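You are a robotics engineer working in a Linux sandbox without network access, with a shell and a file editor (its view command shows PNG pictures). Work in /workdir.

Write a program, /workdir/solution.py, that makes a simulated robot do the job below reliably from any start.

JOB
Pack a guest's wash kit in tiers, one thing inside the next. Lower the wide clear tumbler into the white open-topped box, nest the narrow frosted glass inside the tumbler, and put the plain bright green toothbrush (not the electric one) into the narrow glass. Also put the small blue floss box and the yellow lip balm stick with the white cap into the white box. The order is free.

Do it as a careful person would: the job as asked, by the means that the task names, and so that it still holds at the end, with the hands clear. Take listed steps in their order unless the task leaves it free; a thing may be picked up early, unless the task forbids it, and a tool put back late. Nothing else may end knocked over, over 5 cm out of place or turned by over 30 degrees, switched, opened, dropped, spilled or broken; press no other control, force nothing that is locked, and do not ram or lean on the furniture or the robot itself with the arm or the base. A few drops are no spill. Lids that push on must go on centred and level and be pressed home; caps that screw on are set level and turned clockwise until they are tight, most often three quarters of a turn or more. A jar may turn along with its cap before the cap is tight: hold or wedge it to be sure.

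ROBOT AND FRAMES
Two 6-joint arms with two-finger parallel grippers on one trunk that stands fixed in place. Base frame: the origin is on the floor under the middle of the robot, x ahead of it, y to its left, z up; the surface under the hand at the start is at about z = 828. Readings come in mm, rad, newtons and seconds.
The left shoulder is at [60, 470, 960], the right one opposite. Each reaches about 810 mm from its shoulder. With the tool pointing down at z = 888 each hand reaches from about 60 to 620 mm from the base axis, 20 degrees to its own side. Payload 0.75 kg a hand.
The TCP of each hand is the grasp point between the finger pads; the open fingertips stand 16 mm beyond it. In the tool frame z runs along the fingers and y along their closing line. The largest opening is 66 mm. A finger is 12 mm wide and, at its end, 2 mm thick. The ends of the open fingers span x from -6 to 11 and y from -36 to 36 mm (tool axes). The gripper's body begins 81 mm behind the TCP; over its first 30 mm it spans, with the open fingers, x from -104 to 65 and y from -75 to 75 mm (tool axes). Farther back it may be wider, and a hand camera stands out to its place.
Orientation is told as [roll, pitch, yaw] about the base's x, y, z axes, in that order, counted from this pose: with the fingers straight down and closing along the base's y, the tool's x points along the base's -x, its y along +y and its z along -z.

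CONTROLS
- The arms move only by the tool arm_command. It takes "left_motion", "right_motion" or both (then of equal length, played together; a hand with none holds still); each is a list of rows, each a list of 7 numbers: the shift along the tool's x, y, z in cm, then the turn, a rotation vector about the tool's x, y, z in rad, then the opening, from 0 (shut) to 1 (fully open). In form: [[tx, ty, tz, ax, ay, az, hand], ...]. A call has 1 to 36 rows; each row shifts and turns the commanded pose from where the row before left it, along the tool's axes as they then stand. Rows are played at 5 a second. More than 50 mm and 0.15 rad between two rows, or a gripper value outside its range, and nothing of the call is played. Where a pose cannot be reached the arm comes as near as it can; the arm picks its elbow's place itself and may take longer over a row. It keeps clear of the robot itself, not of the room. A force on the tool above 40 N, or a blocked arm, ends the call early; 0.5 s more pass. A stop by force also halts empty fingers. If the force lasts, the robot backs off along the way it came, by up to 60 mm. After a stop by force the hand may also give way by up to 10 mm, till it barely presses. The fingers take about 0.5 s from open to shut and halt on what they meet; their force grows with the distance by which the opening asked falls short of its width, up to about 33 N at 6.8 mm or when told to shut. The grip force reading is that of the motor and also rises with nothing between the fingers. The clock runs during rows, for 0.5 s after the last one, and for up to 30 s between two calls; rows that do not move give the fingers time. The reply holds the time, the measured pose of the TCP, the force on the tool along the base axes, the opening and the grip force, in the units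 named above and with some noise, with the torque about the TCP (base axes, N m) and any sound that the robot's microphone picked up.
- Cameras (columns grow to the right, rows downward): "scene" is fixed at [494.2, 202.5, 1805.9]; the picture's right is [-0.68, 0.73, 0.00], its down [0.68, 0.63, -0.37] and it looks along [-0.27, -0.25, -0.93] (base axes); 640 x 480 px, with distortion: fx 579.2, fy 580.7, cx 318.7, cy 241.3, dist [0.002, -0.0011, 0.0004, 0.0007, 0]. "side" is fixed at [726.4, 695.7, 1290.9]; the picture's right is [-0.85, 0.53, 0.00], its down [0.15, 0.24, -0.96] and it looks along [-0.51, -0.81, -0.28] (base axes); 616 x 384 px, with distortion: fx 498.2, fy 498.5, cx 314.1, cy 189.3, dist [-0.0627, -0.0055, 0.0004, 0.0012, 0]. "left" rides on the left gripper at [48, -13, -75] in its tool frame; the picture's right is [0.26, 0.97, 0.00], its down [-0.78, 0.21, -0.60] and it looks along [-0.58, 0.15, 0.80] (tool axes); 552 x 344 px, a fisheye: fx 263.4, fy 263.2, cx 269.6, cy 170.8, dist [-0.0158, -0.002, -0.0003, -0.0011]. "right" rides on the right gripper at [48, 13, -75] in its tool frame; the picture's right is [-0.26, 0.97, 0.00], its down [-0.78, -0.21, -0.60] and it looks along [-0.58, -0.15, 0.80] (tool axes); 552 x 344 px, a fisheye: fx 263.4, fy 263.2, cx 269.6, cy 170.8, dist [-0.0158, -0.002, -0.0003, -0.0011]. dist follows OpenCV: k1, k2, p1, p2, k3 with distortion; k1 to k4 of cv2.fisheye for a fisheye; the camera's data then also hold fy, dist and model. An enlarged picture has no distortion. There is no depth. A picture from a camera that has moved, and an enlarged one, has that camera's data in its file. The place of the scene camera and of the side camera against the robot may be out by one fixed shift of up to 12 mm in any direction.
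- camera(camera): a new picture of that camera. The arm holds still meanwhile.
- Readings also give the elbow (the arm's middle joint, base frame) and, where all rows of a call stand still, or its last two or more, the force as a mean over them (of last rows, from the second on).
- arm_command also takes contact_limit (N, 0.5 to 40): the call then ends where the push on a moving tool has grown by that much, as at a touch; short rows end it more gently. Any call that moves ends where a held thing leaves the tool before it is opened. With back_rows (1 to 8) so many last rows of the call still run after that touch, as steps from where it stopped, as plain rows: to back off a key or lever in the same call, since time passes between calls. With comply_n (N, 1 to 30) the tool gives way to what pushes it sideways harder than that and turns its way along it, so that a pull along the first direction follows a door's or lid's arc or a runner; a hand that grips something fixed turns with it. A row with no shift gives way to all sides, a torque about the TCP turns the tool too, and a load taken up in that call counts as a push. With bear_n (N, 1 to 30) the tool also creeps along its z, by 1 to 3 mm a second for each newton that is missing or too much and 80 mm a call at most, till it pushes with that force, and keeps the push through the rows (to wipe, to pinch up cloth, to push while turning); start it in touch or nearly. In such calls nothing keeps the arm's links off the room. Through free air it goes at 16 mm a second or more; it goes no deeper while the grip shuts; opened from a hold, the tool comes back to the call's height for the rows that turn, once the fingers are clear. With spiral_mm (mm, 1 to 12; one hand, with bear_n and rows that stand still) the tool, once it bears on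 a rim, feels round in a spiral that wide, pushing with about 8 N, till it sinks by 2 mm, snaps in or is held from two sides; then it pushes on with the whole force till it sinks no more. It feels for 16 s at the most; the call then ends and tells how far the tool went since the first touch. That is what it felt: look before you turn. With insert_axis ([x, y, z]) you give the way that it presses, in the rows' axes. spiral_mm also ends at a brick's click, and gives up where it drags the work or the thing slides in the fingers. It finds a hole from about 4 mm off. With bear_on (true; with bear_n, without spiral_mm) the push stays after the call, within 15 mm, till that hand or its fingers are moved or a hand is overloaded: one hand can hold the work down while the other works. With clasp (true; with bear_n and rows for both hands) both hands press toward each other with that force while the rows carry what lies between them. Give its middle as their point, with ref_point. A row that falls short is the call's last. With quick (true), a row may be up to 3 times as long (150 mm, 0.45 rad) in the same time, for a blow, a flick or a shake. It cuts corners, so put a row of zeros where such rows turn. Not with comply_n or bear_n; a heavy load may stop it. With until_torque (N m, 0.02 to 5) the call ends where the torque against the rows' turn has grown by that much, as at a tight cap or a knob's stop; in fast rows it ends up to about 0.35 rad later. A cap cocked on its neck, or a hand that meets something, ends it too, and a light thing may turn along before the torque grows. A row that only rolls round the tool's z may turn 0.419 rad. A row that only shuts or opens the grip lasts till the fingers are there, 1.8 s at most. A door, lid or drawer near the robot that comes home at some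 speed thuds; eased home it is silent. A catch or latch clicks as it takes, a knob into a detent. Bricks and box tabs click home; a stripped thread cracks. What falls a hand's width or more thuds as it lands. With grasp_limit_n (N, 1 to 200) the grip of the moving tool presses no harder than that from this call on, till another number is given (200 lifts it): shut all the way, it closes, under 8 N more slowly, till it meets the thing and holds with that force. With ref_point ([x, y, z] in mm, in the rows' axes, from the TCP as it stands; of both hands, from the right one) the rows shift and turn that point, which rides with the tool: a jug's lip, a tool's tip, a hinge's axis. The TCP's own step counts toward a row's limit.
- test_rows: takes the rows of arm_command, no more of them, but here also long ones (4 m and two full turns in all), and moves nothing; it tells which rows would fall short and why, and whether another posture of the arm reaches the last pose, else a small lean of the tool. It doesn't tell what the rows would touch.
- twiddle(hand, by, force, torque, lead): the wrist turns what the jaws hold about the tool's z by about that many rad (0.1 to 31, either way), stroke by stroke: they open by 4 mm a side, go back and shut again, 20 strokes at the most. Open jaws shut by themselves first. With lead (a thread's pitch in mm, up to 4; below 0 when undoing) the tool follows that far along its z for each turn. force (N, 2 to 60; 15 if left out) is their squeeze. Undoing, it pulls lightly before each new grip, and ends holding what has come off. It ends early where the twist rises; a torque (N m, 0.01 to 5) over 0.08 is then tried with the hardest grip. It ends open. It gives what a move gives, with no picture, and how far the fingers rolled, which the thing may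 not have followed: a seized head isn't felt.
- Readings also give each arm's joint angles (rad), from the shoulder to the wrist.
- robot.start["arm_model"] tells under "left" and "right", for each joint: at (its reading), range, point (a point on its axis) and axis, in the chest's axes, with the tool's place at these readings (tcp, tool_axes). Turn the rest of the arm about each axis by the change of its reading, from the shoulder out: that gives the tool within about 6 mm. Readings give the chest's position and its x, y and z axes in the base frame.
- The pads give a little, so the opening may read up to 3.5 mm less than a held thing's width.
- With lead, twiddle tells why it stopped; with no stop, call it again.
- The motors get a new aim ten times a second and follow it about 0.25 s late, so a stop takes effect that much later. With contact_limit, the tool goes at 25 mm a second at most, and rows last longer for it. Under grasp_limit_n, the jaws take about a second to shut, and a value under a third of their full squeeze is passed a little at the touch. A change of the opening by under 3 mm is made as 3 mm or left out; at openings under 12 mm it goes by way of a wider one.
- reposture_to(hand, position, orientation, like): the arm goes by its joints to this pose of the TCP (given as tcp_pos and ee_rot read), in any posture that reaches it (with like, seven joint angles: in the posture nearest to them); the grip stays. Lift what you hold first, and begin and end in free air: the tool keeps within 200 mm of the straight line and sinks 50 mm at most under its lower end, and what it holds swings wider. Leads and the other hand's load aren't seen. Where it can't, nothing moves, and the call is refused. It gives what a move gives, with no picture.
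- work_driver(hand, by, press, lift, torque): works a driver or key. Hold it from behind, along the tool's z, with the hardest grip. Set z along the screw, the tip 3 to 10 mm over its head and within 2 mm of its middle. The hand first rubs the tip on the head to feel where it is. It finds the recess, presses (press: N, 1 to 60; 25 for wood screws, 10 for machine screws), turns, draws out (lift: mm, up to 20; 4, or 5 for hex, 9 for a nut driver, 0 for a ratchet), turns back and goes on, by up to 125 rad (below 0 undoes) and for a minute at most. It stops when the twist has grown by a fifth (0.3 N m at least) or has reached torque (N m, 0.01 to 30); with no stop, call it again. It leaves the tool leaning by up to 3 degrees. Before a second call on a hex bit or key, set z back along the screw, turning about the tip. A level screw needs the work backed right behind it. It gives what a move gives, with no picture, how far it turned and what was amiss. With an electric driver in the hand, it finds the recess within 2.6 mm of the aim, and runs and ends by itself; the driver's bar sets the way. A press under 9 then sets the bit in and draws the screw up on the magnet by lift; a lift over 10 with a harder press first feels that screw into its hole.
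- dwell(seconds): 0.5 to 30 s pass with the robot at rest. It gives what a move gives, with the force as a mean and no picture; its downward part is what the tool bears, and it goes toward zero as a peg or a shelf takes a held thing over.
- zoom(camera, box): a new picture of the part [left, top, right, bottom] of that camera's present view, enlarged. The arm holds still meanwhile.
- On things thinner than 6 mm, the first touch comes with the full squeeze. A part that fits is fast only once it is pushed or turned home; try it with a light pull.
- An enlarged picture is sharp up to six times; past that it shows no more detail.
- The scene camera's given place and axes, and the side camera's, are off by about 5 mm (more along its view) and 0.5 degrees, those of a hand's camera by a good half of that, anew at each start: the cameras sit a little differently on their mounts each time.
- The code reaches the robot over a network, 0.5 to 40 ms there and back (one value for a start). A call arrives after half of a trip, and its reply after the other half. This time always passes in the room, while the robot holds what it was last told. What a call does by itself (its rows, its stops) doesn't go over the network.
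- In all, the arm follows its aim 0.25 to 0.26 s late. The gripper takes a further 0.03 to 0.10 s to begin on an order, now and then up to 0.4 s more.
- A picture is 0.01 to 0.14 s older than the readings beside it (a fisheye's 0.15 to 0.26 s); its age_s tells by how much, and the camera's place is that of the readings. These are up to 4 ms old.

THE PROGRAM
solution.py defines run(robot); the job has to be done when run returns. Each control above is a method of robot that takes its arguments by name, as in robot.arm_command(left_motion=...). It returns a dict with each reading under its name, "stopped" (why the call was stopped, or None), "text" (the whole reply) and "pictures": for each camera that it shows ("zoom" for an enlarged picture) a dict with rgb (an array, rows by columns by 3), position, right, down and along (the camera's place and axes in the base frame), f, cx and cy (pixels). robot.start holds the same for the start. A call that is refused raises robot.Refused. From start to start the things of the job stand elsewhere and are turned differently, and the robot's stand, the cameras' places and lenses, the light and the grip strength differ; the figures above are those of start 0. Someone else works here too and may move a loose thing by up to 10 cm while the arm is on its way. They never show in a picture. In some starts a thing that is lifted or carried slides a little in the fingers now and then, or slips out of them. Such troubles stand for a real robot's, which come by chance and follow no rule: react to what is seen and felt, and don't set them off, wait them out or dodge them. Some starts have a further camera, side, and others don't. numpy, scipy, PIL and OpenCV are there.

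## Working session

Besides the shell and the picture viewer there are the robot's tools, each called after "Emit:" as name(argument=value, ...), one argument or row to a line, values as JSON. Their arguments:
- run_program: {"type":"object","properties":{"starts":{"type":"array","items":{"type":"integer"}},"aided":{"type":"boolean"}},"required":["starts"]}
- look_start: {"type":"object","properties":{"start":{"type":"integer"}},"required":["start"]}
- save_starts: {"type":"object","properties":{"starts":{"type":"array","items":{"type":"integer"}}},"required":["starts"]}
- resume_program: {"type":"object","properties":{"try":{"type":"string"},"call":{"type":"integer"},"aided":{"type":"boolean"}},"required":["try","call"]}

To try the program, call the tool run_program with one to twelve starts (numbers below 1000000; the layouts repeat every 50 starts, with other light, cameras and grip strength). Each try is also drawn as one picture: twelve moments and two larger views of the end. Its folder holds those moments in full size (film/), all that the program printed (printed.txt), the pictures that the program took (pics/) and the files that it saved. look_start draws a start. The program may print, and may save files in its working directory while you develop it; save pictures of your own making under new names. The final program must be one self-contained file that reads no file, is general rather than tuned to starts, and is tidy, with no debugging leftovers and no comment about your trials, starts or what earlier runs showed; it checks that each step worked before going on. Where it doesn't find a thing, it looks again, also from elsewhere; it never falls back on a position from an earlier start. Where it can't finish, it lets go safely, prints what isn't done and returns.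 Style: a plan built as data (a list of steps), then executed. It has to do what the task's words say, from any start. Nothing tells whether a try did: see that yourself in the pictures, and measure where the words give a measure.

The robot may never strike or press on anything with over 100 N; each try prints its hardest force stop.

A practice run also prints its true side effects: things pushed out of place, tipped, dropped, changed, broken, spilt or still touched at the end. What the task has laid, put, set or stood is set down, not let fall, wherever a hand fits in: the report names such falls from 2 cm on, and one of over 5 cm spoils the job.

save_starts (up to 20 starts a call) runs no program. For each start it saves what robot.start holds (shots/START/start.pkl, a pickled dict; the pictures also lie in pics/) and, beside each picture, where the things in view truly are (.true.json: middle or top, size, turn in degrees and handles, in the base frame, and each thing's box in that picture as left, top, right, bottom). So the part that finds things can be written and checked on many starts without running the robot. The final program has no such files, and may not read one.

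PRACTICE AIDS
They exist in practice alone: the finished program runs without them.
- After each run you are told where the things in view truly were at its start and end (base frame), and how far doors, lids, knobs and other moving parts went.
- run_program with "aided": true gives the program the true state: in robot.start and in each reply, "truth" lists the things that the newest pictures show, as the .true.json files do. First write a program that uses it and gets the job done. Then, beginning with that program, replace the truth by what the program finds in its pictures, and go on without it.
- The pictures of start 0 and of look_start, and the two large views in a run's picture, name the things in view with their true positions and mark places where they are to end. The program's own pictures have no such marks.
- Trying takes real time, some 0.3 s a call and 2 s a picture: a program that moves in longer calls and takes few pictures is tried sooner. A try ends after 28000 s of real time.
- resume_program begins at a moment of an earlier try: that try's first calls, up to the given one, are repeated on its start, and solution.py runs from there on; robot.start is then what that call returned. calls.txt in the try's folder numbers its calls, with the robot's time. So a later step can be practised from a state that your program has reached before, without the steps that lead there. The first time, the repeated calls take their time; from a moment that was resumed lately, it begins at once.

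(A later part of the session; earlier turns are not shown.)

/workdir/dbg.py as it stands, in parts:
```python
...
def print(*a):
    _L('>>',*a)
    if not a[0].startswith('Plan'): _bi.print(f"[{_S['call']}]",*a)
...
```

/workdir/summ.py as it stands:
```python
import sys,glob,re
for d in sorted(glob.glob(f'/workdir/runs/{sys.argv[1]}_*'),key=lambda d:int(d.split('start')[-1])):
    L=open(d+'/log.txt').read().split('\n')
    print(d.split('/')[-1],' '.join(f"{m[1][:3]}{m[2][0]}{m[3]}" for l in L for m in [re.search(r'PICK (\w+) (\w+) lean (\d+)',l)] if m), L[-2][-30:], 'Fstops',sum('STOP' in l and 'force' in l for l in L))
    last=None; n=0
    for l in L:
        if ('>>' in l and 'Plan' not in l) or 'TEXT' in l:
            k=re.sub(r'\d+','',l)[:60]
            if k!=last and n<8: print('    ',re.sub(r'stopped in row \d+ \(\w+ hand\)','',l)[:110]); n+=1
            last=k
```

Emit:
run_program(
  starts=[132,133,134,135,136,137,138,139,162,163,164,165],
  aided=true,
)

```text
start 132: the program ran to its end; ended at 636 s after 452 calls; force stops 0; side effects: none; picture: runs/042_start132/film.png
truly, at the start (base frame, mm): rinsing cup middle [447.0, 153.0, 874.0], turned -156.0 degrees; brush box middle [441.0, -24.0, 890.0], turned 4.0 degrees; toothbrush glass middle [474.0, -345.0, 881.0], turned -127.0 degrees; toothbrush middle [334.0, -120.0, 833.0], turned -90.0 degrees; floss box middle [343.0, 110.0, 853.0], turned 164.0 degrees; lip balm middle [380.0, -210.0, 856.0], turned -90.0 degrees; lip balm cap middle [380.0, -210.0, 881.0], turned -90.0 degrees; cleaning sponge middle [600.0, 140.0, 843.0]; soap dispenser pump middle [688.0, 170.0, 988.0], slid to -0.0 (shut 0.0, open 14.0); ultraviolet box start button middle [563.0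, 290.0, 861.0], slid to -0.0 (shut 0.0, open 3.0)
truly, at the end (base frame, mm): rinsing cup middle [466.0, -24.0, 878.0], turned -164.0 degrees; brush box middle [442.0, -24.0, 890.0], turned 4.0 degrees; toothbrush glass middle [471.0, -22.0, 897.0], turned 42.0 degrees; toothbrush middle [467.0, -19.0, 946.0], turned -179.0 degrees; floss box middle [399.0, -49.0, 857.0], turned -178.0 degrees; lip balm middle [387.0, -31.0, 860.0], turned -131.0 degrees; ultraviolet box start button middle [563.0, 290.0, 861.0], slid to -0.0 (shut 0.0, open 3.0); ultraviolet box lid middle [634.0, 370.0, 885.0], turned to -0.0 degrees (shut 0.0, open 100.0); ultraviolet box middle [616.0, 370.0, 853.0], turned -90.0 degrees
truly, parts that move: soap dispenser pump slides from 0 (shut) to 14 (open) mm: -0 at the start, -0 to -0 on the way, -0 at the end; ultraviolet box start button slides from 0 (shut) to 3 (open) mm: -0 at the start, -0 to -0 on the way, -0 at the end; battery tester test button slides from 0 (shut) to 3 (open) mm: -0 at the start, -0 to -0 on the way, -0 at the end; ultraviolet box lid turns from 0 (shut) to 100 (open) degrees: -0 at the start, -0 to -0 on the way, -0 at the end; electric toothbrush power button slides from 0 (shut) to 3 (open) mm: -0 at the start, -0 to -0 on the way, -0 at the end; battery charger power switch turns from 0 (shut) to 12 (open) degrees: -0 at the start, -0 to -0 on the way, -0 at the end; middle vanity drawer slides from 0 (shut) to 350 (open) mm: 0 at the start, 0 to 0 on the way, 0 at the end; basin tap lever turns from 0 (shut) to 26 (open) degrees: -0 at the start, -0 to -0 on the way, -0 at the end
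[452] The wash kit is packed.

start 133: the program ran to its end; ended at 668 s after 489 calls; force stops 0; side effects: none; picture: runs/042_start133/film.png
truly, at the start (base frame, mm): rinsing cup middle [474.0, 104.0, 874.0], turned -74.0 degrees; brush box middle [532.0, -73.0, 890.0], turned -67.0 degrees; toothbrush glass middle [504.0, -316.0, 881.0], turned 69.0 degrees; toothbrush middle [334.0, -120.0, 833.0], turned -90.0 degrees; floss box middle [371.0, 188.0, 853.0], turned 1.0 degrees; lip balm middle [380.0, -210.0, 856.0], turned -90.0 degrees; lip balm cap middle [380.0, -210.0, 881.0], turned -90.0 degrees
truly, at the end (base frame, mm): rinsing cup middle [534.0, -106.0, 878.0], turned -179.0 degrees; brush box middle [519.0, -83.0, 890.0], turned -57.0 degrees; toothbrush glass middle [535.0, -110.0, 897.0], turned 147.0 degrees; toothbrush middle [517.0, -106.0, 944.0], turned 171.0 degrees; floss box middle [474.0, -59.0, 857.0], turned 128.0 degrees; lip balm middle [495.0, -41.0, 860.0], turned 36.0 degrees; ultraviolet box start button middle [563.0, 290.0, 861.0], slid to -0.0 (shut 0.0, open 3.0); ultraviolet box lid middle [634.0, 370.0, 885.0], turned to -0.0 degrees (shut 0.0, open 100.0); ultraviolet box middle [616.0, 370.0, 853.0], turned -90.0 degrees
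truly, parts that move: battery tester test button slides from 0 (shut) to 3 (open) mm: -0 at the start, -0 to -0 on the way, -0 at the end; ultraviolet box start button slides from 0 (shut) to 3 (open) mm: -0 at the start, -0 to -0 on the way, -0 at the end; ultraviolet box lid turns from 0 (shut) to 100 (open) degrees: -0 at the start, -0 to -0 on the way, -0 at the end; soap dispenser pump slides from 0 (shut) to 14 (open) mm: -0 at the start, -0 to -0 on the way, -0 at the end; basin tap lever turns from 0 (shut) to 26 (open) degrees: -0 at the start, -0 to -0 on the way, -0 at the end; middle vanity drawer slides from 0 (shut) to 350 (open) mm: 0 at the start, 0 to 0 on the way, 0 at the end
[489] The wash kit is packed.

start 134: the program ran to its end; ended at 533 s after 378 calls; force stops 0; side effects: none; picture: runs/042_start134/film.png
truly, at the start (base frame, mm): rinsing cup middle [286.0, 23.0, 874.0], turned 135.0 degrees; brush box middle [450.0, -6.0, 890.0], turned -141.0 degrees; toothbrush glass middle [496.0, -201.0, 881.0], turned -46.0 degrees; toothbrush middle [284.0, -120.0, 833.0], turned -90.0 degrees; floss box middle [281.0, 182.0, 853.0], turned 123.0 degrees; lip balm middle [330.0, -210.0, 856.0], turned -90.0 degrees; lip balm cap middle [330.0, -210.0, 881.0], turned -90.0 degrees; soap dispenser pump middle [638.0, 170.0, 988.0], slid to -0.0 (shut 0.0, open 14.0); cleaning sponge middle [550.0, 140.0, 843.0]; ultraviolet box start button middle [513.0, 290.0, 861.0], slid to -0.0 (shut 0.0, open 3.0)
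truly, at the end (base frame, mm): rinsing cup middle [427.0, -31.0, 878.0], turned 61.0 degrees; brush box middle [451.0, -13.0, 890.0], turned -142.0 degrees; toothbrush glass middle [429.0, -27.0, 897.0], turned -96.0 degrees; toothbrush middle [424.0, -23.0, 946.0], turned 97.0 degrees; floss box middle [496.0, -5.0, 857.0], turned 39.0 degrees; lip balm middle [467.0, 2.0, 860.0], turned -158.0 degrees; ultraviolet box lid middle [584.0, 370.0, 885.0], turned to -0.0 degrees (shut 0.0, open 100.0); ultraviolet box start button middle [513.0, 290.0, 861.0], slid to -0.0 (shut 0.0, open 3.0); rechargeable battery middle [530.0, 650.0, 853.0], turned -80.0 degrees; ultraviolet box middle [566.0, 370.0, 853.0], turned -90.0 degrees; battery tester middle [580.0, 570.0, 848.0], turned -84.0 degrees; rechargeable battery middle [550.0, 685.0, 853.0], turned -80.0 degrees; basin tap lever middle [675.0, -675.0, 1027.0], turned to -0.0 degrees (shut 0.0, open 26.0)
truly, parts that move: soap dispenser pump slides from 0 (shut) to 14 (open) mm: -0 at the start, -0 to -0 on the way, -0 at the end; ultraviolet box start button slides from 0 (shut) to 3 (open) mm: -0 at the start, -0 to -0 on the way, -0 at the end; ultraviolet box lid turns from 0 (shut) to 100 (open) degrees: -0 at the start, -0 to -0 on the way, -0 at the end; basin tap lever turns from 0 (shut) to 26 (open) degrees: -0 at the start, -0 to -0 on the way, -0 at the end; battery tester test button slides from 0 (shut) to 3 (open) mm: -0 at the start, -0 to -0 on the way, -0 at the end; battery charger power switch turns from 0 (shut) to 12 (open) degrees: -0 at the start, -0 to -0 on the way, -0 at the end; top vanity drawer slides from 0 (shut) to 350 (open) mm: 0 at the start, 0 to 0 on the way, 0 at the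 end; middle vanity drawer slides from 0 (shut) to 350 (open) mm: 0 at the start, 0 to 0 on the way, 0 at the end
[378] The wash kit is packed.

start 135: the program ran to its end; ended at 478 s after 360 calls; force stops 0; side effects: none; picture: runs/042_start135/film.png
truly, at the start (base frame, mm): rinsing cup middle [317.0, 70.0, 874.0], turned -124.0 degrees; brush box middle [606.0, -17.0, 890.0], turned 90.0 degrees; toothbrush glass middle [574.0, -219.0, 881.0], turned 152.0 degrees; toothbrush middle [334.0, -120.0, 833.0], turned -90.0 degrees; floss box middle [297.0, -72.0, 853.0], turned 13.0 degrees; lip balm middle [380.0, -210.0, 856.0], turned -90.0 degrees; lip balm cap middle [380.0, -210.0, 881.0], turned -90.0 degrees; cleaning sponge middle [600.0, 140.0, 843.0]; soap dispenser pump middle [688.0, 170.0, 988.0], slid to -0.0 (shut 0.0, open 14.0); ultraviolet box start button middle [563.0, 290.0, 861.0], slid to -0.0 (shut 0.0, open 3.0)
truly, at the end (base frame, mm): rinsing cup middle [588.0, -17.0, 878.0], turned -125.0 degrees; brush box middle [588.0, -43.0, 890.0], turned 89.0 degrees; toothbrush glass middle [589.0, -17.0, 897.0], turned 166.0 degrees; toothbrush middle [578.0, -26.0, 944.0], turned 144.0 degrees; floss box middle [609.0, -85.0, 857.0], turned 89.0 degrees; lip balm middle [588.0, -92.0, 860.0], turned -162.0 degrees; battery tester test button middle [596.0, 566.0, 851.0], slid to -0.0 (shut 0.0, open 3.0); ultraviolet box start button middle [563.0, 290.0, 861.0], slid to -0.0 (shut 0.0, open 3.0); rechargeable battery middle [580.0, 650.0, 853.0], turned -80.0 degrees; ultraviolet box lid middle [634.0, 370.0, 885.0], turned to -0.0 degrees (shut 0.0, open 100.0); ultraviolet box middle [616.0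, 370.0, 853.0], turned -90.0 degrees
truly, parts that move: soap dispenser pump slides from 0 (shut) to 14 (open) mm: -0 at the start, -0 to -0 on the way, -0 at the end; ultraviolet box start button slides from 0 (shut) to 3 (open) mm: -0 at the start, -0 to -0 on the way, -0 at the end; battery tester test button slides from 0 (shut) to 3 (open) mm: -0 at the start, -0 to -0 on the way, -0 at the end; ultraviolet box lid turns from 0 (shut) to 100 (open) degrees: -0 at the start, -0 to -0 on the way, -0 at the end; middle vanity drawer slides from 0 (shut) to 350 (open) mm: 0 at the start, 0 to 0 on the way, 0 at the end; top vanity drawer slides from 0 (shut) to 350 (open) mm: 0 at the start, 0 to 0 on the way, 0 at the end
[360] The wash kit is packed.

start 136: the program ran to its end; ended at 633 s after 431 calls; force stops 0; side effects: none; picture: runs/042_start136/film.png
truly, at the start (base frame, mm): rinsing cup middle [355.0, 26.0, 874.0], turned 78.0 degrees; brush box middle [509.0, 43.0, 890.0], turned -163.0 degrees; toothbrush glass middle [590.0, -189.0, 881.0], turned 89.0 degrees; toothbrush middle [334.0, -70.0, 833.0], turned -90.0 degrees; floss box middle [336.0, 245.0, 853.0], turned -14.0 degrees; lip balm middle [380.0, -160.0, 856.0], turned -90.0 degrees; lip balm cap middle [380.0, -160.0, 881.0], turned -90.0 degrees; cleaning sponge middle [600.0, 190.0, 843.0]
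truly, at the end (base frame, mm): rinsing cup middle [535.0, 45.0, 878.0], turned 110.0 degrees; brush box middle [511.0, 39.0, 890.0], turned -163.0 degrees; toothbrush glass middle [534.0, 44.0, 897.0], turned 118.0 degrees; toothbrush middle [521.0, 41.0, 944.0], turned 118.0 degrees; floss box middle [479.0, 4.0, 857.0], turned 16.0 degrees; lip balm middle [459.0, 22.0, 860.0], turned -139.0 degrees; ultraviolet box start button middle [563.0, 340.0, 861.0], slid to -0.0 (shut 0.0, open 3.0); ultraviolet box lid middle [634.0, 420.0, 885.0], turned to -0.0 degrees (shut 0.0, open 100.0); ultraviolet box middle [616.0, 420.0, 853.0], turned -90.0 degrees
truly, parts that move: ultraviolet box start button slides from 0 (shut) to 3 (open) mm: -0 at the start, -0 to -0 on the way, -0 at the end; ultraviolet box lid turns from 0 (shut) to 100 (open) degrees: -0 at the start, -0 to -0 on the way, -0 at the end; soap dispenser pump slides from 0 (shut) to 14 (open) mm: -0 at the start, -0 to -0 on the way, -0 at the end; battery tester test button slides from 0 (shut) to 3 (open) mm: -0 at the start, -0 to -0 on the way, -0 at the end; basin tap lever turns from 0 (shut) to 26 (open) degrees: -0 at the start, -0 to -0 on the way, -0 at the end; middle vanity drawer slides from 0 (shut) to 350 (open) mm: 0 at the start, 0 to 0 on the way, 0 at the end; top vanity drawer slides from 0 (shut) to 350 (open) mm: 0 at the start, 0 to 0 on the way, 0 at the end
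[431] The wash kit is packed.

start 137: the program ran to its end; ended at 734 s after 523 calls; force stops 0; side effects: none; picture: runs/042_start137/film.png
truly, at the start (base frame, mm): rinsing cup middle [503.0, 146.0, 874.0], turned 29.0 degrees; brush box middle [456.0, 11.0, 890.0], turned 4.0 degrees; toothbrush glass middle [531.0, -93.0, 881.0], turned -132.0 degrees; toothbrush middle [384.0, -70.0, 833.0], turned -90.0 degrees; floss box middle [390.0, 120.0, 853.0], turned -152.0 degrees; lip balm middle [430.0, -160.0, 856.0], turned -90.0 degrees; lip balm cap middle [430.0, -160.0, 881.0], turned -90.0 degrees
truly, at the end (base frame, mm): rinsing cup middle [415.0, 29.0, 878.0], turned -17.0 degrees; brush box middle [437.0, 33.0, 890.0], turned 14.0 degrees; toothbrush glass middle [417.0, 27.0, 897.0], turned -148.0 degrees; toothbrush middle [418.0, 30.0, 946.0], turned 102.0 degrees; floss box middle [486.0, 18.0, 857.0], turned 15.0 degrees; lip balm middle [491.0, 46.0, 860.0], turned 29.0 degrees; ultraviolet box start button middle [613.0, 340.0, 861.0], slid to -0.0 (shut 0.0, open 3.0)
truly, parts that move: ultraviolet box start button slides from 0 (shut) to 3 (open) mm: -0 at the start, -0 to -0 on the way, -0 at the end; soap dispenser pump slides from 0 (shut) to 14 (open) mm: -0 at the start, -0 to -0 on the way, -0 at the end; ultraviolet box lid turns from 0 (shut) to 100 (open) degrees: -0 at the start, -0 to -0 on the way, -0 at the end; middle vanity drawer slides from 0 (shut) to 350 (open) mm: 0 at the start, 0 to 0 on the way, 0 at the end; battery tester test button slides from 0 (shut) to 3 (open) mm: -0 at the start, -0 to -0 on the way, -0 at the end; battery charger power switch turns from 0 (shut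) to 12 (open) degrees: -0 at the start, -0 to -0 on the way, -0 at the end; top vanity drawer slides from 0 (shut) to 350 (open) mm: 0 at the start, 0 to 0 on the way, 0 at the end
[523] The wash kit is packed.

start 138: the program ran to its end; ended at 702 s after 502 calls; force stops 0; side effects: none; picture: runs/042_start138/film.png
truly, at the start (base frame, mm): rinsing cup middle [388.0, 148.0, 874.0], turned 160.0 degrees; brush box middle [578.0, 41.0, 890.0], turned -98.0 degrees; toothbrush glass middle [572.0, -86.0, 881.0], turned 24.0 degrees; toothbrush middle [334.0, -20.0, 833.0], turned -90.0 degrees; floss box middle [338.0, 271.0, 853.0], turned -83.0 degrees; lip balm middle [380.0, -110.0, 856.0], turned -90.0 degrees; lip balm cap middle [380.0, -110.0, 881.0], turned -90.0 degrees; cleaning sponge middle [600.0, 240.0, 843.0]; soap dispenser pump middle [688.0, 270.0, 988.0], slid to -0.0 (shut 0.0, open 14.0); ultraviolet box start button middle [563.0, 390.0, 861.0], slid to -0.0 (shut 0.0, open 3.0)
truly, at the end (base frame, mm): rinsing cup middle [570.0, 30.0, 878.0], turned 107.0 degrees; brush box middle [570.0, 56.0, 890.0], turned -97.0 degrees; toothbrush glass middle [567.0, 30.0, 897.0], turned 44.0 degrees; toothbrush middle [573.0, 47.0, 943.0], turned 67.0 degrees; floss box middle [595.0, 96.0, 857.0], turned -96.0 degrees; lip balm middle [574.0, 104.0, 860.0], turned 47.0 degrees; ultraviolet box start button middle [563.0, 390.0, 861.0], slid to -0.0 (shut 0.0, open 3.0); ultraviolet box lid middle [634.0, 470.0, 885.0], turned to -0.0 degrees (shut 0.0, open 100.0); ultraviolet box middle [616.0, 470.0, 853.0], turned -90.0 degrees
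truly, parts that move: soap dispenser pump slides from 0 (shut) to 14 (open) mm: -0 at the start, -0 to -0 on the way, -0 at the end; ultraviolet box start button slides from 0 (shut) to 3 (open) mm: -0 at the start, -0 to -0 on the way, -0 at the end; ultraviolet box lid turns from 0 (shut) to 100 (open) degrees: -0 at the start, -0 to -0 on the way, -0 at the end; basin tap lever turns from 0 (shut) to 26 (open) degrees: -0 at the start, -0 to -0 on the way, -0 at the end; battery charger power switch turns from 0 (shut) to 12 (open) degrees: -0 at the start, -0 to -0 on the way, -0 at the end; battery tester test button slides from 0 (shut) to 3 (open) mm: -0 at the start, -0 to -0 on the way, -0 at the end; middle vanity drawer slides from 0 (shut) to 350 (open) mm: 0 at the start, 0 to 0 on the way, 0 at the end
[430] Trouble: the toothbrush is not where it was
[502] The wash kit is packed.

start 139: the program ran to its end; ended at 621 s after 428 calls; force stops 0; side effects: none; picture: runs/042_start139/film.png
truly, at the start (base frame, mm): rinsing cup middle [400.0, 248.0, 874.0], turned -3.0 degrees; brush box middle [533.0, -59.0, 890.0], turned 157.0 degrees; toothbrush glass middle [615.0, -204.0, 881.0], turned 179.0 degrees; toothbrush middle [334.0, -70.0, 833.0], turned -90.0 degrees; floss box middle [409.0, 151.0, 853.0], turned -172.0 degrees; lip balm middle [380.0, -160.0, 856.0], turned -90.0 degrees; lip balm cap middle [380.0, -160.0, 881.0], turned -90.0 degrees; cleaning sponge middle [600.0, 190.0, 843.0]
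truly, at the end (base frame, mm): rinsing cup middle [509.0, -61.0, 878.0], turned -64.0 degrees; brush box middle [532.0, -78.0, 890.0], turned 148.0 degrees; toothbrush glass middle [511.0, -63.0, 897.0], turned -112.0 degrees; toothbrush middle [506.0, -64.0, 946.0], turned 165.0 degrees; floss box middle [582.0, -84.0, 857.0], turned -32.0 degrees; lip balm middle [575.0, -104.0, 860.0], turned -96.0 degrees; ultraviolet box middle [616.0, 420.0, 853.0], turned -90.0 degrees
truly, parts that move: ultraviolet box start button slides from 0 (shut) to 3 (open) mm: -0 at the start, -0 to -0 on the way, -0 at the end; ultraviolet box lid turns from 0 (shut) to 100 (open) degrees: -0 at the start, -0 to -0 on the way, -0 at the end; soap dispenser pump slides from 0 (shut) to 14 (open) mm: -0 at the start, -0 to -0 on the way, -0 at the end; battery tester test button slides from 0 (shut) to 3 (open) mm: -0 at the start, -0 to -0 on the way, -0 at the end; basin tap lever turns from 0 (shut) to 26 (open) degrees: -0 at the start, -0 to -0 on the way, -0 at the end
[341] Trouble: the right arm stopped in row 7 (right hand): the held thing left the tool; the commanded pose is now the measured one
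[428] The wash kit is packed.

start 162: the program ran to its end; ended at 559 s after 394 calls; force stops 0; side effects: none; picture: runs/042_start162/film.png
truly, at the start (base frame, mm): rinsing cup middle [356.0, -31.0, 874.0], turned -126.0 degrees; brush box middle [513.0, -63.0, 890.0], turned -60.0 degrees; toothbrush glass middle [561.0, -216.0, 881.0], turned 126.0 degrees; toothbrush middle [284.0, -120.0, 833.0], turned -90.0 degrees; floss box middle [285.0, 56.0, 853.0], turned 33.0 degrees; lip balm middle [330.0, -210.0, 856.0], turned -90.0 degrees; lip balm cap middle [330.0, -210.0, 881.0], turned -90.0 degrees; soap dispenser pump middle [638.0, 170.0, 988.0], slid to -0.0 (shut 0.0, open 14.0); cleaning sponge middle [550.0, 140.0, 843.0]; ultraviolet box start button middle [513.0, 290.0, 861.0], slid to -0.0 (shut 0.0, open 3.0)
truly, at the end (base frame, mm): rinsing cup middle [492.0, -30.0, 878.0], turned 11.0 degrees; brush box middle [505.0, -53.0, 890.0], turned -60.0 degrees; toothbrush glass middle [489.0, -28.0, 897.0], turned 97.0 degrees; toothbrush middle [488.0, -24.0, 946.0], turned 108.0 degrees; floss box middle [547.0, -80.0, 857.0], turned -61.0 degrees; lip balm middle [529.0, -87.0, 860.0], turned -154.0 degrees; ultraviolet box lid middle [584.0, 370.0, 885.0], turned to -0.0 degrees (shut 0.0, open 100.0); ultraviolet box start button middle [513.0, 290.0, 861.0], slid to -0.0 (shut 0.0, open 3.0); rechargeable battery middle [530.0, 650.0, 853.0], turned -80.0 degrees; ultraviolet box middle [566.0, 370.0, 853.0], turned -90.0 degrees; battery tester middle [580.0, 570.0, 848.0], turned -84.0 degrees; rechargeable battery middle [550.0, 685.0, 853.0], turned -80.0 degrees; basin tap lever middle [675.0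, -675.0, 1027.0], turned to -0.0 degrees (shut 0.0, open 26.0)
truly, parts that move: soap dispenser pump slides from 0 (shut) to 14 (open) mm: -0 at the start, -0 to -0 on the way, -0 at the end; ultraviolet box start button slides from 0 (shut) to 3 (open) mm: -0 at the start, -0 to -0 on the way, -0 at the end; battery tester test button slides from 0 (shut) to 3 (open) mm: -0 at the start, -0 to -0 on the way, -0 at the end; ultraviolet box lid turns from 0 (shut) to 100 (open) degrees: -0 at the start, -0 to -0 on the way, -0 at the end; basin tap lever turns from 0 (shut) to 26 (open) degrees: -0 at the start, -0 to -0 on the way, -0 at the end; battery charger power switch turns from 0 (shut) to 12 (open) degrees: -0 at the start, -0 to -0 on the way, -0 at the end
[394] The wash kit is packed.

start 163: the program ran to its end; ended at 652 s after 419 calls; force stops 0; side effects: none; picture: runs/042_start163/film.png
truly, at the start (base frame, mm): rinsing cup middle [362.0, 247.0, 874.0], turned 10.0 degrees; brush box middle [567.0, -128.0, 890.0], turned 97.0 degrees; toothbrush glass middle [678.0, -170.0, 881.0], turned 154.0 degrees; toothbrush middle [384.0, -70.0, 833.0], turned -90.0 degrees; floss box middle [452.0, 86.0, 853.0], turned -33.0 degrees; lip balm middle [430.0, -160.0, 856.0], turned -90.0 degrees; lip balm cap middle [430.0, -160.0, 881.0], turned -90.0 degrees
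truly, at the end (base frame, mm): rinsing cup middle [572.0, -99.0, 878.0], turned -119.0 degrees; brush box middle [571.0, -125.0, 890.0], turned 96.0 degrees; toothbrush glass middle [573.0, -97.0, 897.0], turned -66.0 degrees; toothbrush middle [573.0, -91.0, 946.0], turned 99.0 degrees; floss box middle [555.0, -170.0, 857.0], turned 96.0 degrees; lip balm middle [575.0, -174.0, 860.0], turned -107.0 degrees
truly, parts that move: ultraviolet box start button slides from 0 (shut) to 3 (open) mm: -0 at the start, -0 to -0 on the way, -0 at the end; soap dispenser pump slides from 0 (shut) to 14 (open) mm: -0 at the start, -0 to -0 on the way, -0 at the end; ultraviolet box lid turns from 0 (shut) to 100 (open) degrees: -0 at the start, -0 to -0 on the way, -0 at the end; basin tap lever turns from 0 (shut) to 26 (open) degrees: -0 at the start, -0 to -0 on the way, -0 at the end
[109] Trouble: the tumbler is not where it was
[419] The wash kit is packed.

start 164: the program ran to its end; ended at 513 s after 331 calls; force stops 0; side effects: none; picture: runs/042_start164/film.png
truly, at the start (base frame, mm): rinsing cup middle [400.0, 255.0, 874.0], turned 44.0 degrees; brush box middle [355.0, 82.0, 890.0], turned -21.0 degrees; toothbrush glass middle [590.0, -97.0, 881.0], turned -47.0 degrees; toothbrush middle [284.0, -20.0, 833.0], turned -90.0 degrees; floss box middle [251.0, 316.0, 853.0], turned 170.0 degrees; lip balm middle [330.0, -110.0, 856.0], turned -90.0 degrees; soap dispenser pump middle [638.0, 270.0, 988.0], slid to -0.0 (shut 0.0, open 14.0); lip balm cap middle [330.0, -110.0, 881.0], turned -90.0 degrees; cleaning sponge middle [550.0, 240.0, 843.0]; basin tap lever middle [675.0, -575.0, 1027.0], turned to -0.0 degrees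 (shut 0.0, open 26.0); ultraviolet box start button middle [513.0, 390.0, 861.0], slid to -0.0 (shut 0.0, open 3.0); soap dispenser middle [650.0, 270.0, 895.0], turned -90.0 degrees
truly, at the end (base frame, mm): rinsing cup middle [381.0, 75.0, 878.0], turned -124.0 degrees; brush box middle [355.0, 82.0, 890.0], turned -21.0 degrees; toothbrush glass middle [383.0, 76.0, 897.0], turned -21.0 degrees; toothbrush middle [374.0, 79.0, 946.0], turned -11.0 degrees; floss box middle [310.0, 78.0, 857.0], turned 157.0 degrees; lip balm middle [330.0, 94.0, 860.0], turned -67.0 degrees; ultraviolet box start button middle [513.0, 390.0, 861.0], slid to -0.0 (shut 0.0, open 3.0); ultraviolet box lid middle [584.0, 470.0, 885.0], turned to -0.0 degrees (shut 0.0, open 100.0); ultraviolet box middle [566.0, 470.0, 853.0], turned -90.0 degrees; basin tap lever middle [675.0, -575.0, 1027.0], turned to -0.0 degrees (shut 0.0, open 26.0); soap dispenser pump middle [638.0, 270.0, 988.0], slid to -0.0 (shut 0.0, open 14.0)
truly, parts that move: soap dispenser pump slides from 0 (shut) to 14 (open) mm: -0 at the start, -0 to -0 on the way, -0 at the end; basin tap lever turns from 0 (shut) to 26 (open) degrees: -0 at the start, -0 to -0 on the way, -0 at the end; ultraviolet box start button slides from 0 (shut) to 3 (open) mm: -0 at the start, -0 to -0 on the way, -0 at the end; ultraviolet box lid turns from 0 (shut) to 100 (open) degrees: -0 at the start, -0 to -0 on the way, -0 at the end; battery tester test button slides from 0 (shut) to 3 (open) mm: -0 at the start, -0 to -0 on the way, -0 at the end
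[37] Trouble: the tumbler is not where it was
[331] The wash kit is packed.

start 165: the program ran to its end; ended at 614 s after 453 calls; force stops 0; side effects: none; picture: runs/042_start165/film.png
truly, at the start (base frame, mm): rinsing cup middle [304.0, 92.0, 874.0], turned 94.0 degrees; brush box middle [561.0, 38.0, 890.0], turned 4.0 degrees; toothbrush glass middle [434.0, -218.0, 881.0], turned -50.0 degrees; toothbrush middle [334.0, -70.0, 833.0], turned -90.0 degrees; floss box middle [314.0, 238.0, 853.0], turned -39.0 degrees; lip balm middle [380.0, -160.0, 856.0], turned -90.0 degrees; lip balm cap middle [380.0, -160.0, 881.0], turned -90.0 degrees; cleaning sponge middle [600.0, 190.0, 843.0]
truly, at the end (base frame, mm): rinsing cup middle [508.0, 38.0, 878.0], turned -3.0 degrees; brush box middle [532.0, 47.0, 890.0], turned 23.0 degrees; toothbrush glass middle [512.0, 44.0, 897.0], turned -17.0 degrees; toothbrush middle [521.0, 30.0, 944.0], turned 2.0 degrees; floss box middle [582.0, 48.0, 857.0], turned -157.0 degrees; lip balm middle [570.0, 104.0, 860.0], turned 22.0 degrees; ultraviolet box start button middle [563.0, 340.0, 861.0], slid to -0.0 (shut 0.0, open 3.0); ultraviolet box lid middle [634.0, 420.0, 885.0], turned to -0.0 degrees (shut 0.0, open 100.0); ultraviolet box middle [616.0, 420.0, 853.0], turned -90.0 degrees
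truly, parts that move: ultraviolet box start button slides from 0 (shut) to 3 (open) mm: -0 at the start, -0 to -0 on the way, -0 at the end; ultraviolet box lid turns from 0 (shut) to 100 (open) degrees: -0 at the start, -0 to -0 on the way, -0 at the end; soap dispenser pump slides from 0 (shut) to 14 (open) mm: -0 at the start, -0 to -0 on the way, -0 at the end; battery tester test button slides from 0 (shut) to 3 (open) mm: -0 at the start, -0 to -0 on the way, -0 at the end; battery charger power switch turns from 0 (shut) to 12 (open) degrees: -0 at the start, -0 to -0 on the way, -0 at the end; top vanity drawer slides from 0 (shut) to 350 (open) mm: 0 at the start, 0 to 0 on the way, 0 at the end; middle vanity drawer slides from 0 (shut) to 350 (open) mm: 0 at the start, 0 to 0 on the way, 0 at the end
[402] Trouble: the right arm stopped in row 6 (right hand): the held thing left the tool; the commanded pose is now the measured one
[406] Trouble: the white box is not where it was
[453] The wash kit is packed.
```

```bash
cd /workdir; python3 summ.py 042 | cut -c1-140; cp -r src src_042; awk 'length>130{print FILENAME":"FNR": "$0}' src/*.py; awk 'length>120' src/*.py | wc -l
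```

```text
042_start132 tuml0 flol10 boxl40 tuml0 flol0 balr30 ball20 boxl30 glar40 brur70 52 634s] END real 2098 cpu 105 Fstops 0
     [452 634s] >> The wash kit is packed.
042_start133 balr10 boxr30 tuml20 tumr20 flol20 flor0 balr10 glar0 brur90 boxr30 brur70 89 665s] END real 2231 cpu 112 Fstops 0
     [489 665s] >> The wash kit is packed.
042_start134 boxr40 tuml20 flol0 balr20 ball10 boxl40 glar30 brur60 378 531s] END real 1843 cpu 89 Fstops 0
     [378 531s] >> The wash kit is packed.
042_start135 boxr40 tumr20 flor0 balr10 glar20 boxr40 brur70 60 475s] END real 1656 cpu 137 Fstops 0
     [360 475s] >> The wash kit is packed.
042_start136 boxl40 tuml10 flol0 balr30 ball20 glar40 glal20 boxl30 brur70 431 629s] END real 2008 cpu 77 Fstops 0
     [431 629s] >> The wash kit is packed.
042_start137 tuml10 flol20 boxl40 tuml0 flol10 flol0 balr40 ball20 glar40 glal30 boxl40 brur70 523 732s] END real 2323 cpu 93 Fstops 0
     [523 732s] >> The wash kit is packed.
042_start138 boxl40 tuml0 flol30 flol0 balr40 ball10 glar40 glal20 boxl40 brul70 brul70 502 700s] END real 2329 cpu 84 Fstops 0
     [430 588s] >> Trouble: the toothbrush is not where it was
     [502 700s] >> The wash kit is packed.
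042_start139 boxr50 tuml20 tumr20 flol50 flor0 balr20 glar30 boxr40 boxr40 brur70 428 620s] END real 1946 cpu 72 Fstops 0
     [341 505s] >> Trouble: the right arm : the held thing left the tool; the commanded pose is now the measured on
     [428 620s] >> The wash kit is packed.
042_start162 boxl50 tuml20 flol0 balr20 ball10 boxl50 glar40 brur70 394 557s] END real 2057 cpu 91 Fstops 0
     [394 557s] >> The wash kit is packed.
042_start163 boxr40 tuml20 tumr20 tumr20 flol20 flor0 balr10 glar40 boxr30 brur70 419 651s] END real 2176 cpu 86 Fstops 0
     [109 216s] >> Trouble: the tumbler is not where it was
     [419 651s] >> The wash kit is packed.
042_start164 tuml10 tuml10 flol0 ball40 ball10 glar40 brul70 331 511s] END real 1669 cpu 63 Fstops 0
     [37 78s] >> Trouble: the tumbler is not where it was
     [331 511s] >> The wash kit is packed.
042_start165 boxl50 tuml10 flol0 balr30 ball20 glar40 glal20 boxl40 brur70 boxl40 453 613s] END real 2098 cpu 69 Fstops 0
     [402 550s] >> Trouble: the right arm : the held thing left the tool; the commanded pose is now the measured on
     [406 554s] >> Trouble: the white box is not where it was
     [453 613s] >> The wash kit is packed.
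src/p3_vision.py:47:         self.black, self.dim = (cv2.morphologyEx(mask.astype(np.float32), cv2.MORPH_OPEN, np.ones((7, 7)))    # the robot, surely or maybe
src/p5_room.py:106:         self.cells = np.stack([np.dstack([self.CORNER + self.CELL * index, np.full(self.SHAPE, COUNTER + z)]) for z in (0, self.LOW)])
src/p6_plan.py:59:         "floss": [grips_of("floss", [(0, 0, 0, yaw + flip, 1) for flip in (0, 180)], steep, 2, width, 14, WIDEST, past=3, frame=face)
src/p6_plan.py:147:     tops = [things[holder][Z, 3] + KINDS[holder].height for holder in holders_of(name) if inside(name, {**things, name: pose}, holder)]
src/p6_plan.py:215:         cost = cost + sum(2.0 * (extent(step_of(invert(pose) @ poses)) < 130) for *who, pose in self.failures if who == [name, hand])
src/p6_plan.py:226:         return self.crowding(cost, poses, grips.loose, [item for item in others if not (item[0] in SMALL and inside(item[0], things))])
src/p6_plan.py:362:         cost = 2 * cost + sum(np.linalg.norm(spots[:, :2, 3] - T[:2, 3], axis=1) for T in (things[name], step.poses(things)[0])) / 400
src/p6_plan.py:368:             ends = np.array([self.taking(name, hand, grips, things)[0], self.leaving(step, hand, grips, things, grips.cost).min((0, 1))])
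src/p6_plan.py:411:             fit = self.crowding(np.zeros(poses.shape[:3]) + step.costs[:, None, None], poses, grips.loose, apart_from(model, name), False)
src/p8_job.py:17:     return [shift(x, y * side, z) @ pointing(yaw * side * DEG, lean * DEG) @ spin(X, roll * side * DEG) for x, y, z, yaw, lean, roll
src/p8_job.py:18:             in ((300, 250, 1130, -45, 0, 0), (300, 40, 1100, 5, -5, 10), (440, 200, 1100, -80, 5, 15), (320, 330, 1120, 0, -10, 0))]
src/p8_job.py:55:         return [(share, pose) for share, pose in scan(view, self.belief.eye(view), kind, low, high, COUNTER, self.belief.walls(view, name))
51
```

```bash
cd /workdir; awk -F'[][ ]' '$2>=385' runs/042_start165/log.txt | cut -c1-190 | grep -vE "settle|fingers"; python3 - <<'EOF'
import cv2
i=cv2.imread('/workdir/runs/042_start165/film.png'); print(i.shape); cv2.imwrite('/workdir/v/a.png',cv2.resize(i,None,fx=1400/i.shape[1],fy=1400/i.shape[1],interpolation=cv2.INTER_AREA))
EOF
```

```text
[386 529s]   fit r box:0.4/0.54? tum:0.4/0.52? gla:0.4/0.31? bru:0.6/0.83 jump 0.8  held [ 511.3   41.2 1061.8] tilt 0.2 true [504.0, 47.0, 1065.0] 7
[387 529s]   fit s box:1.0/0.99 jump 0.1 
[393 537s]   lower [-0.8  0.6  4.8] F [3.7, 3.0, 7.7]
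[402 550s] STOP stopped in row 6 (right hand): the held thing left the tool; the commanded pose is now the measured one [494.6, 30.9, 968.4] w 0.0
[402 550s] >> Trouble: the right arm stopped in row 6 (right hand): the held thing left the tool; the commanded pose is now the measured one
[402 550s] LETGO brush [498.1  36.1 824.7]
[405 554s]   fit r box:0.7/0.02! tum:0.7/0.00? gla:1.0/0.04! bal:0.5/0.16? bru:0.4/0.04! jump 0.0 
[406 554s]   fit s box:1.0/0.03! jump 0.0 
[406 554s]   fit s box:0.9/0.30! jump 0.0 
[406 554s] >> Trouble: the white box is not where it was
[411 566s]   fit s box:1.0/1.00 jump 0.3 
[411 566s] >> Plan: put the white box back
[411 566s] PICK box left lean 40 cost 12.5 from [537.2 122.  828. ] to [534.3  51.8 828. ]
[415 578s]   fit l box:0.3/0.86 bru:0.5/0.14! jump 0.7 
[416 578s]   fit s box:0.7/0.91 jump 0.1 
[418 580s]   fit l box:0.4/0.86 tum:0.6/0.57 gla:1.0/0.25? flo:0.2/0.91? bru:0.6/0.71 jump 20.8 
[419 580s]   fit s box:0.7/0.87 jump 0.1 
[424 585s]   fit l box:0.4/0.84 tum:0.6/0.53? gla:1.0/0.27? bru:0.6/0.71 jump 0.6 
[425 585s]   fit s box:0.7/0.86 jump 0.1 
[427 588s]   lower [-0.5 -0.4  1.3] F [3.5, -0.4, 6.2]
[431 592s]   fit l box:0.3/0.48? gla:0.5/0.48? bru:0.5/0.52? jump 0.0  held [535.3 126.5 898.1] tilt 1.0 true [537.0, 125.0, 895.0] 3
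[432 592s]   fit s box:0.8/0.95 jump 4.0  held [537.6 126.5 894.9] tilt 3.7 true [537.0, 125.0, 895.0] 3
[432 592s] PLACE put the white box back
[433 596s]   force [-29.5, 18.0, -10.1] bend 0.812
[435 598s]   lower [ 0.8 -0.5  0.4] F [8.5, -3.7, 2.4]
[439 602s]   lower [ 0.6 -1.6  7.9] F [13.3, -4.9, 8.1]
[439 602s] LETGO box [538.5  50.2 825.5]
[442 605s]   fit l box:0.4/0.95 tum:0.5/0.54? gla:0.8/0.19? bru:0.5/0.62 jump 5.7 
[443 605s]   fit s box:0.8/0.96 jump 0.4 
[446 613s]   fit s box:1.0/1.00 jump 0.1 
[447 613s]   fit s tum:1.0/0.80 jump 0.3 
[448 613s]   fit s gla:1.0/0.23! jump 0.0 
[448 613s]   fit s gla:1.0/0.39? jump 0.0 
[450 613s]   fit s flo:1.0/0.69 jump 0.5 
[451 613s]   fit s bal:0.5/0.00? jump 0.0 
[451 613s]   fit s bal:0.5/0.30? jump 0.0 
[453 613s]   fit s bru:1.0/0.78 jump 1.2 
[453 613s] >> The wash kit is packed.
[453 613s] END real 2098 cpu 69
(1000, 1280, 3)
```

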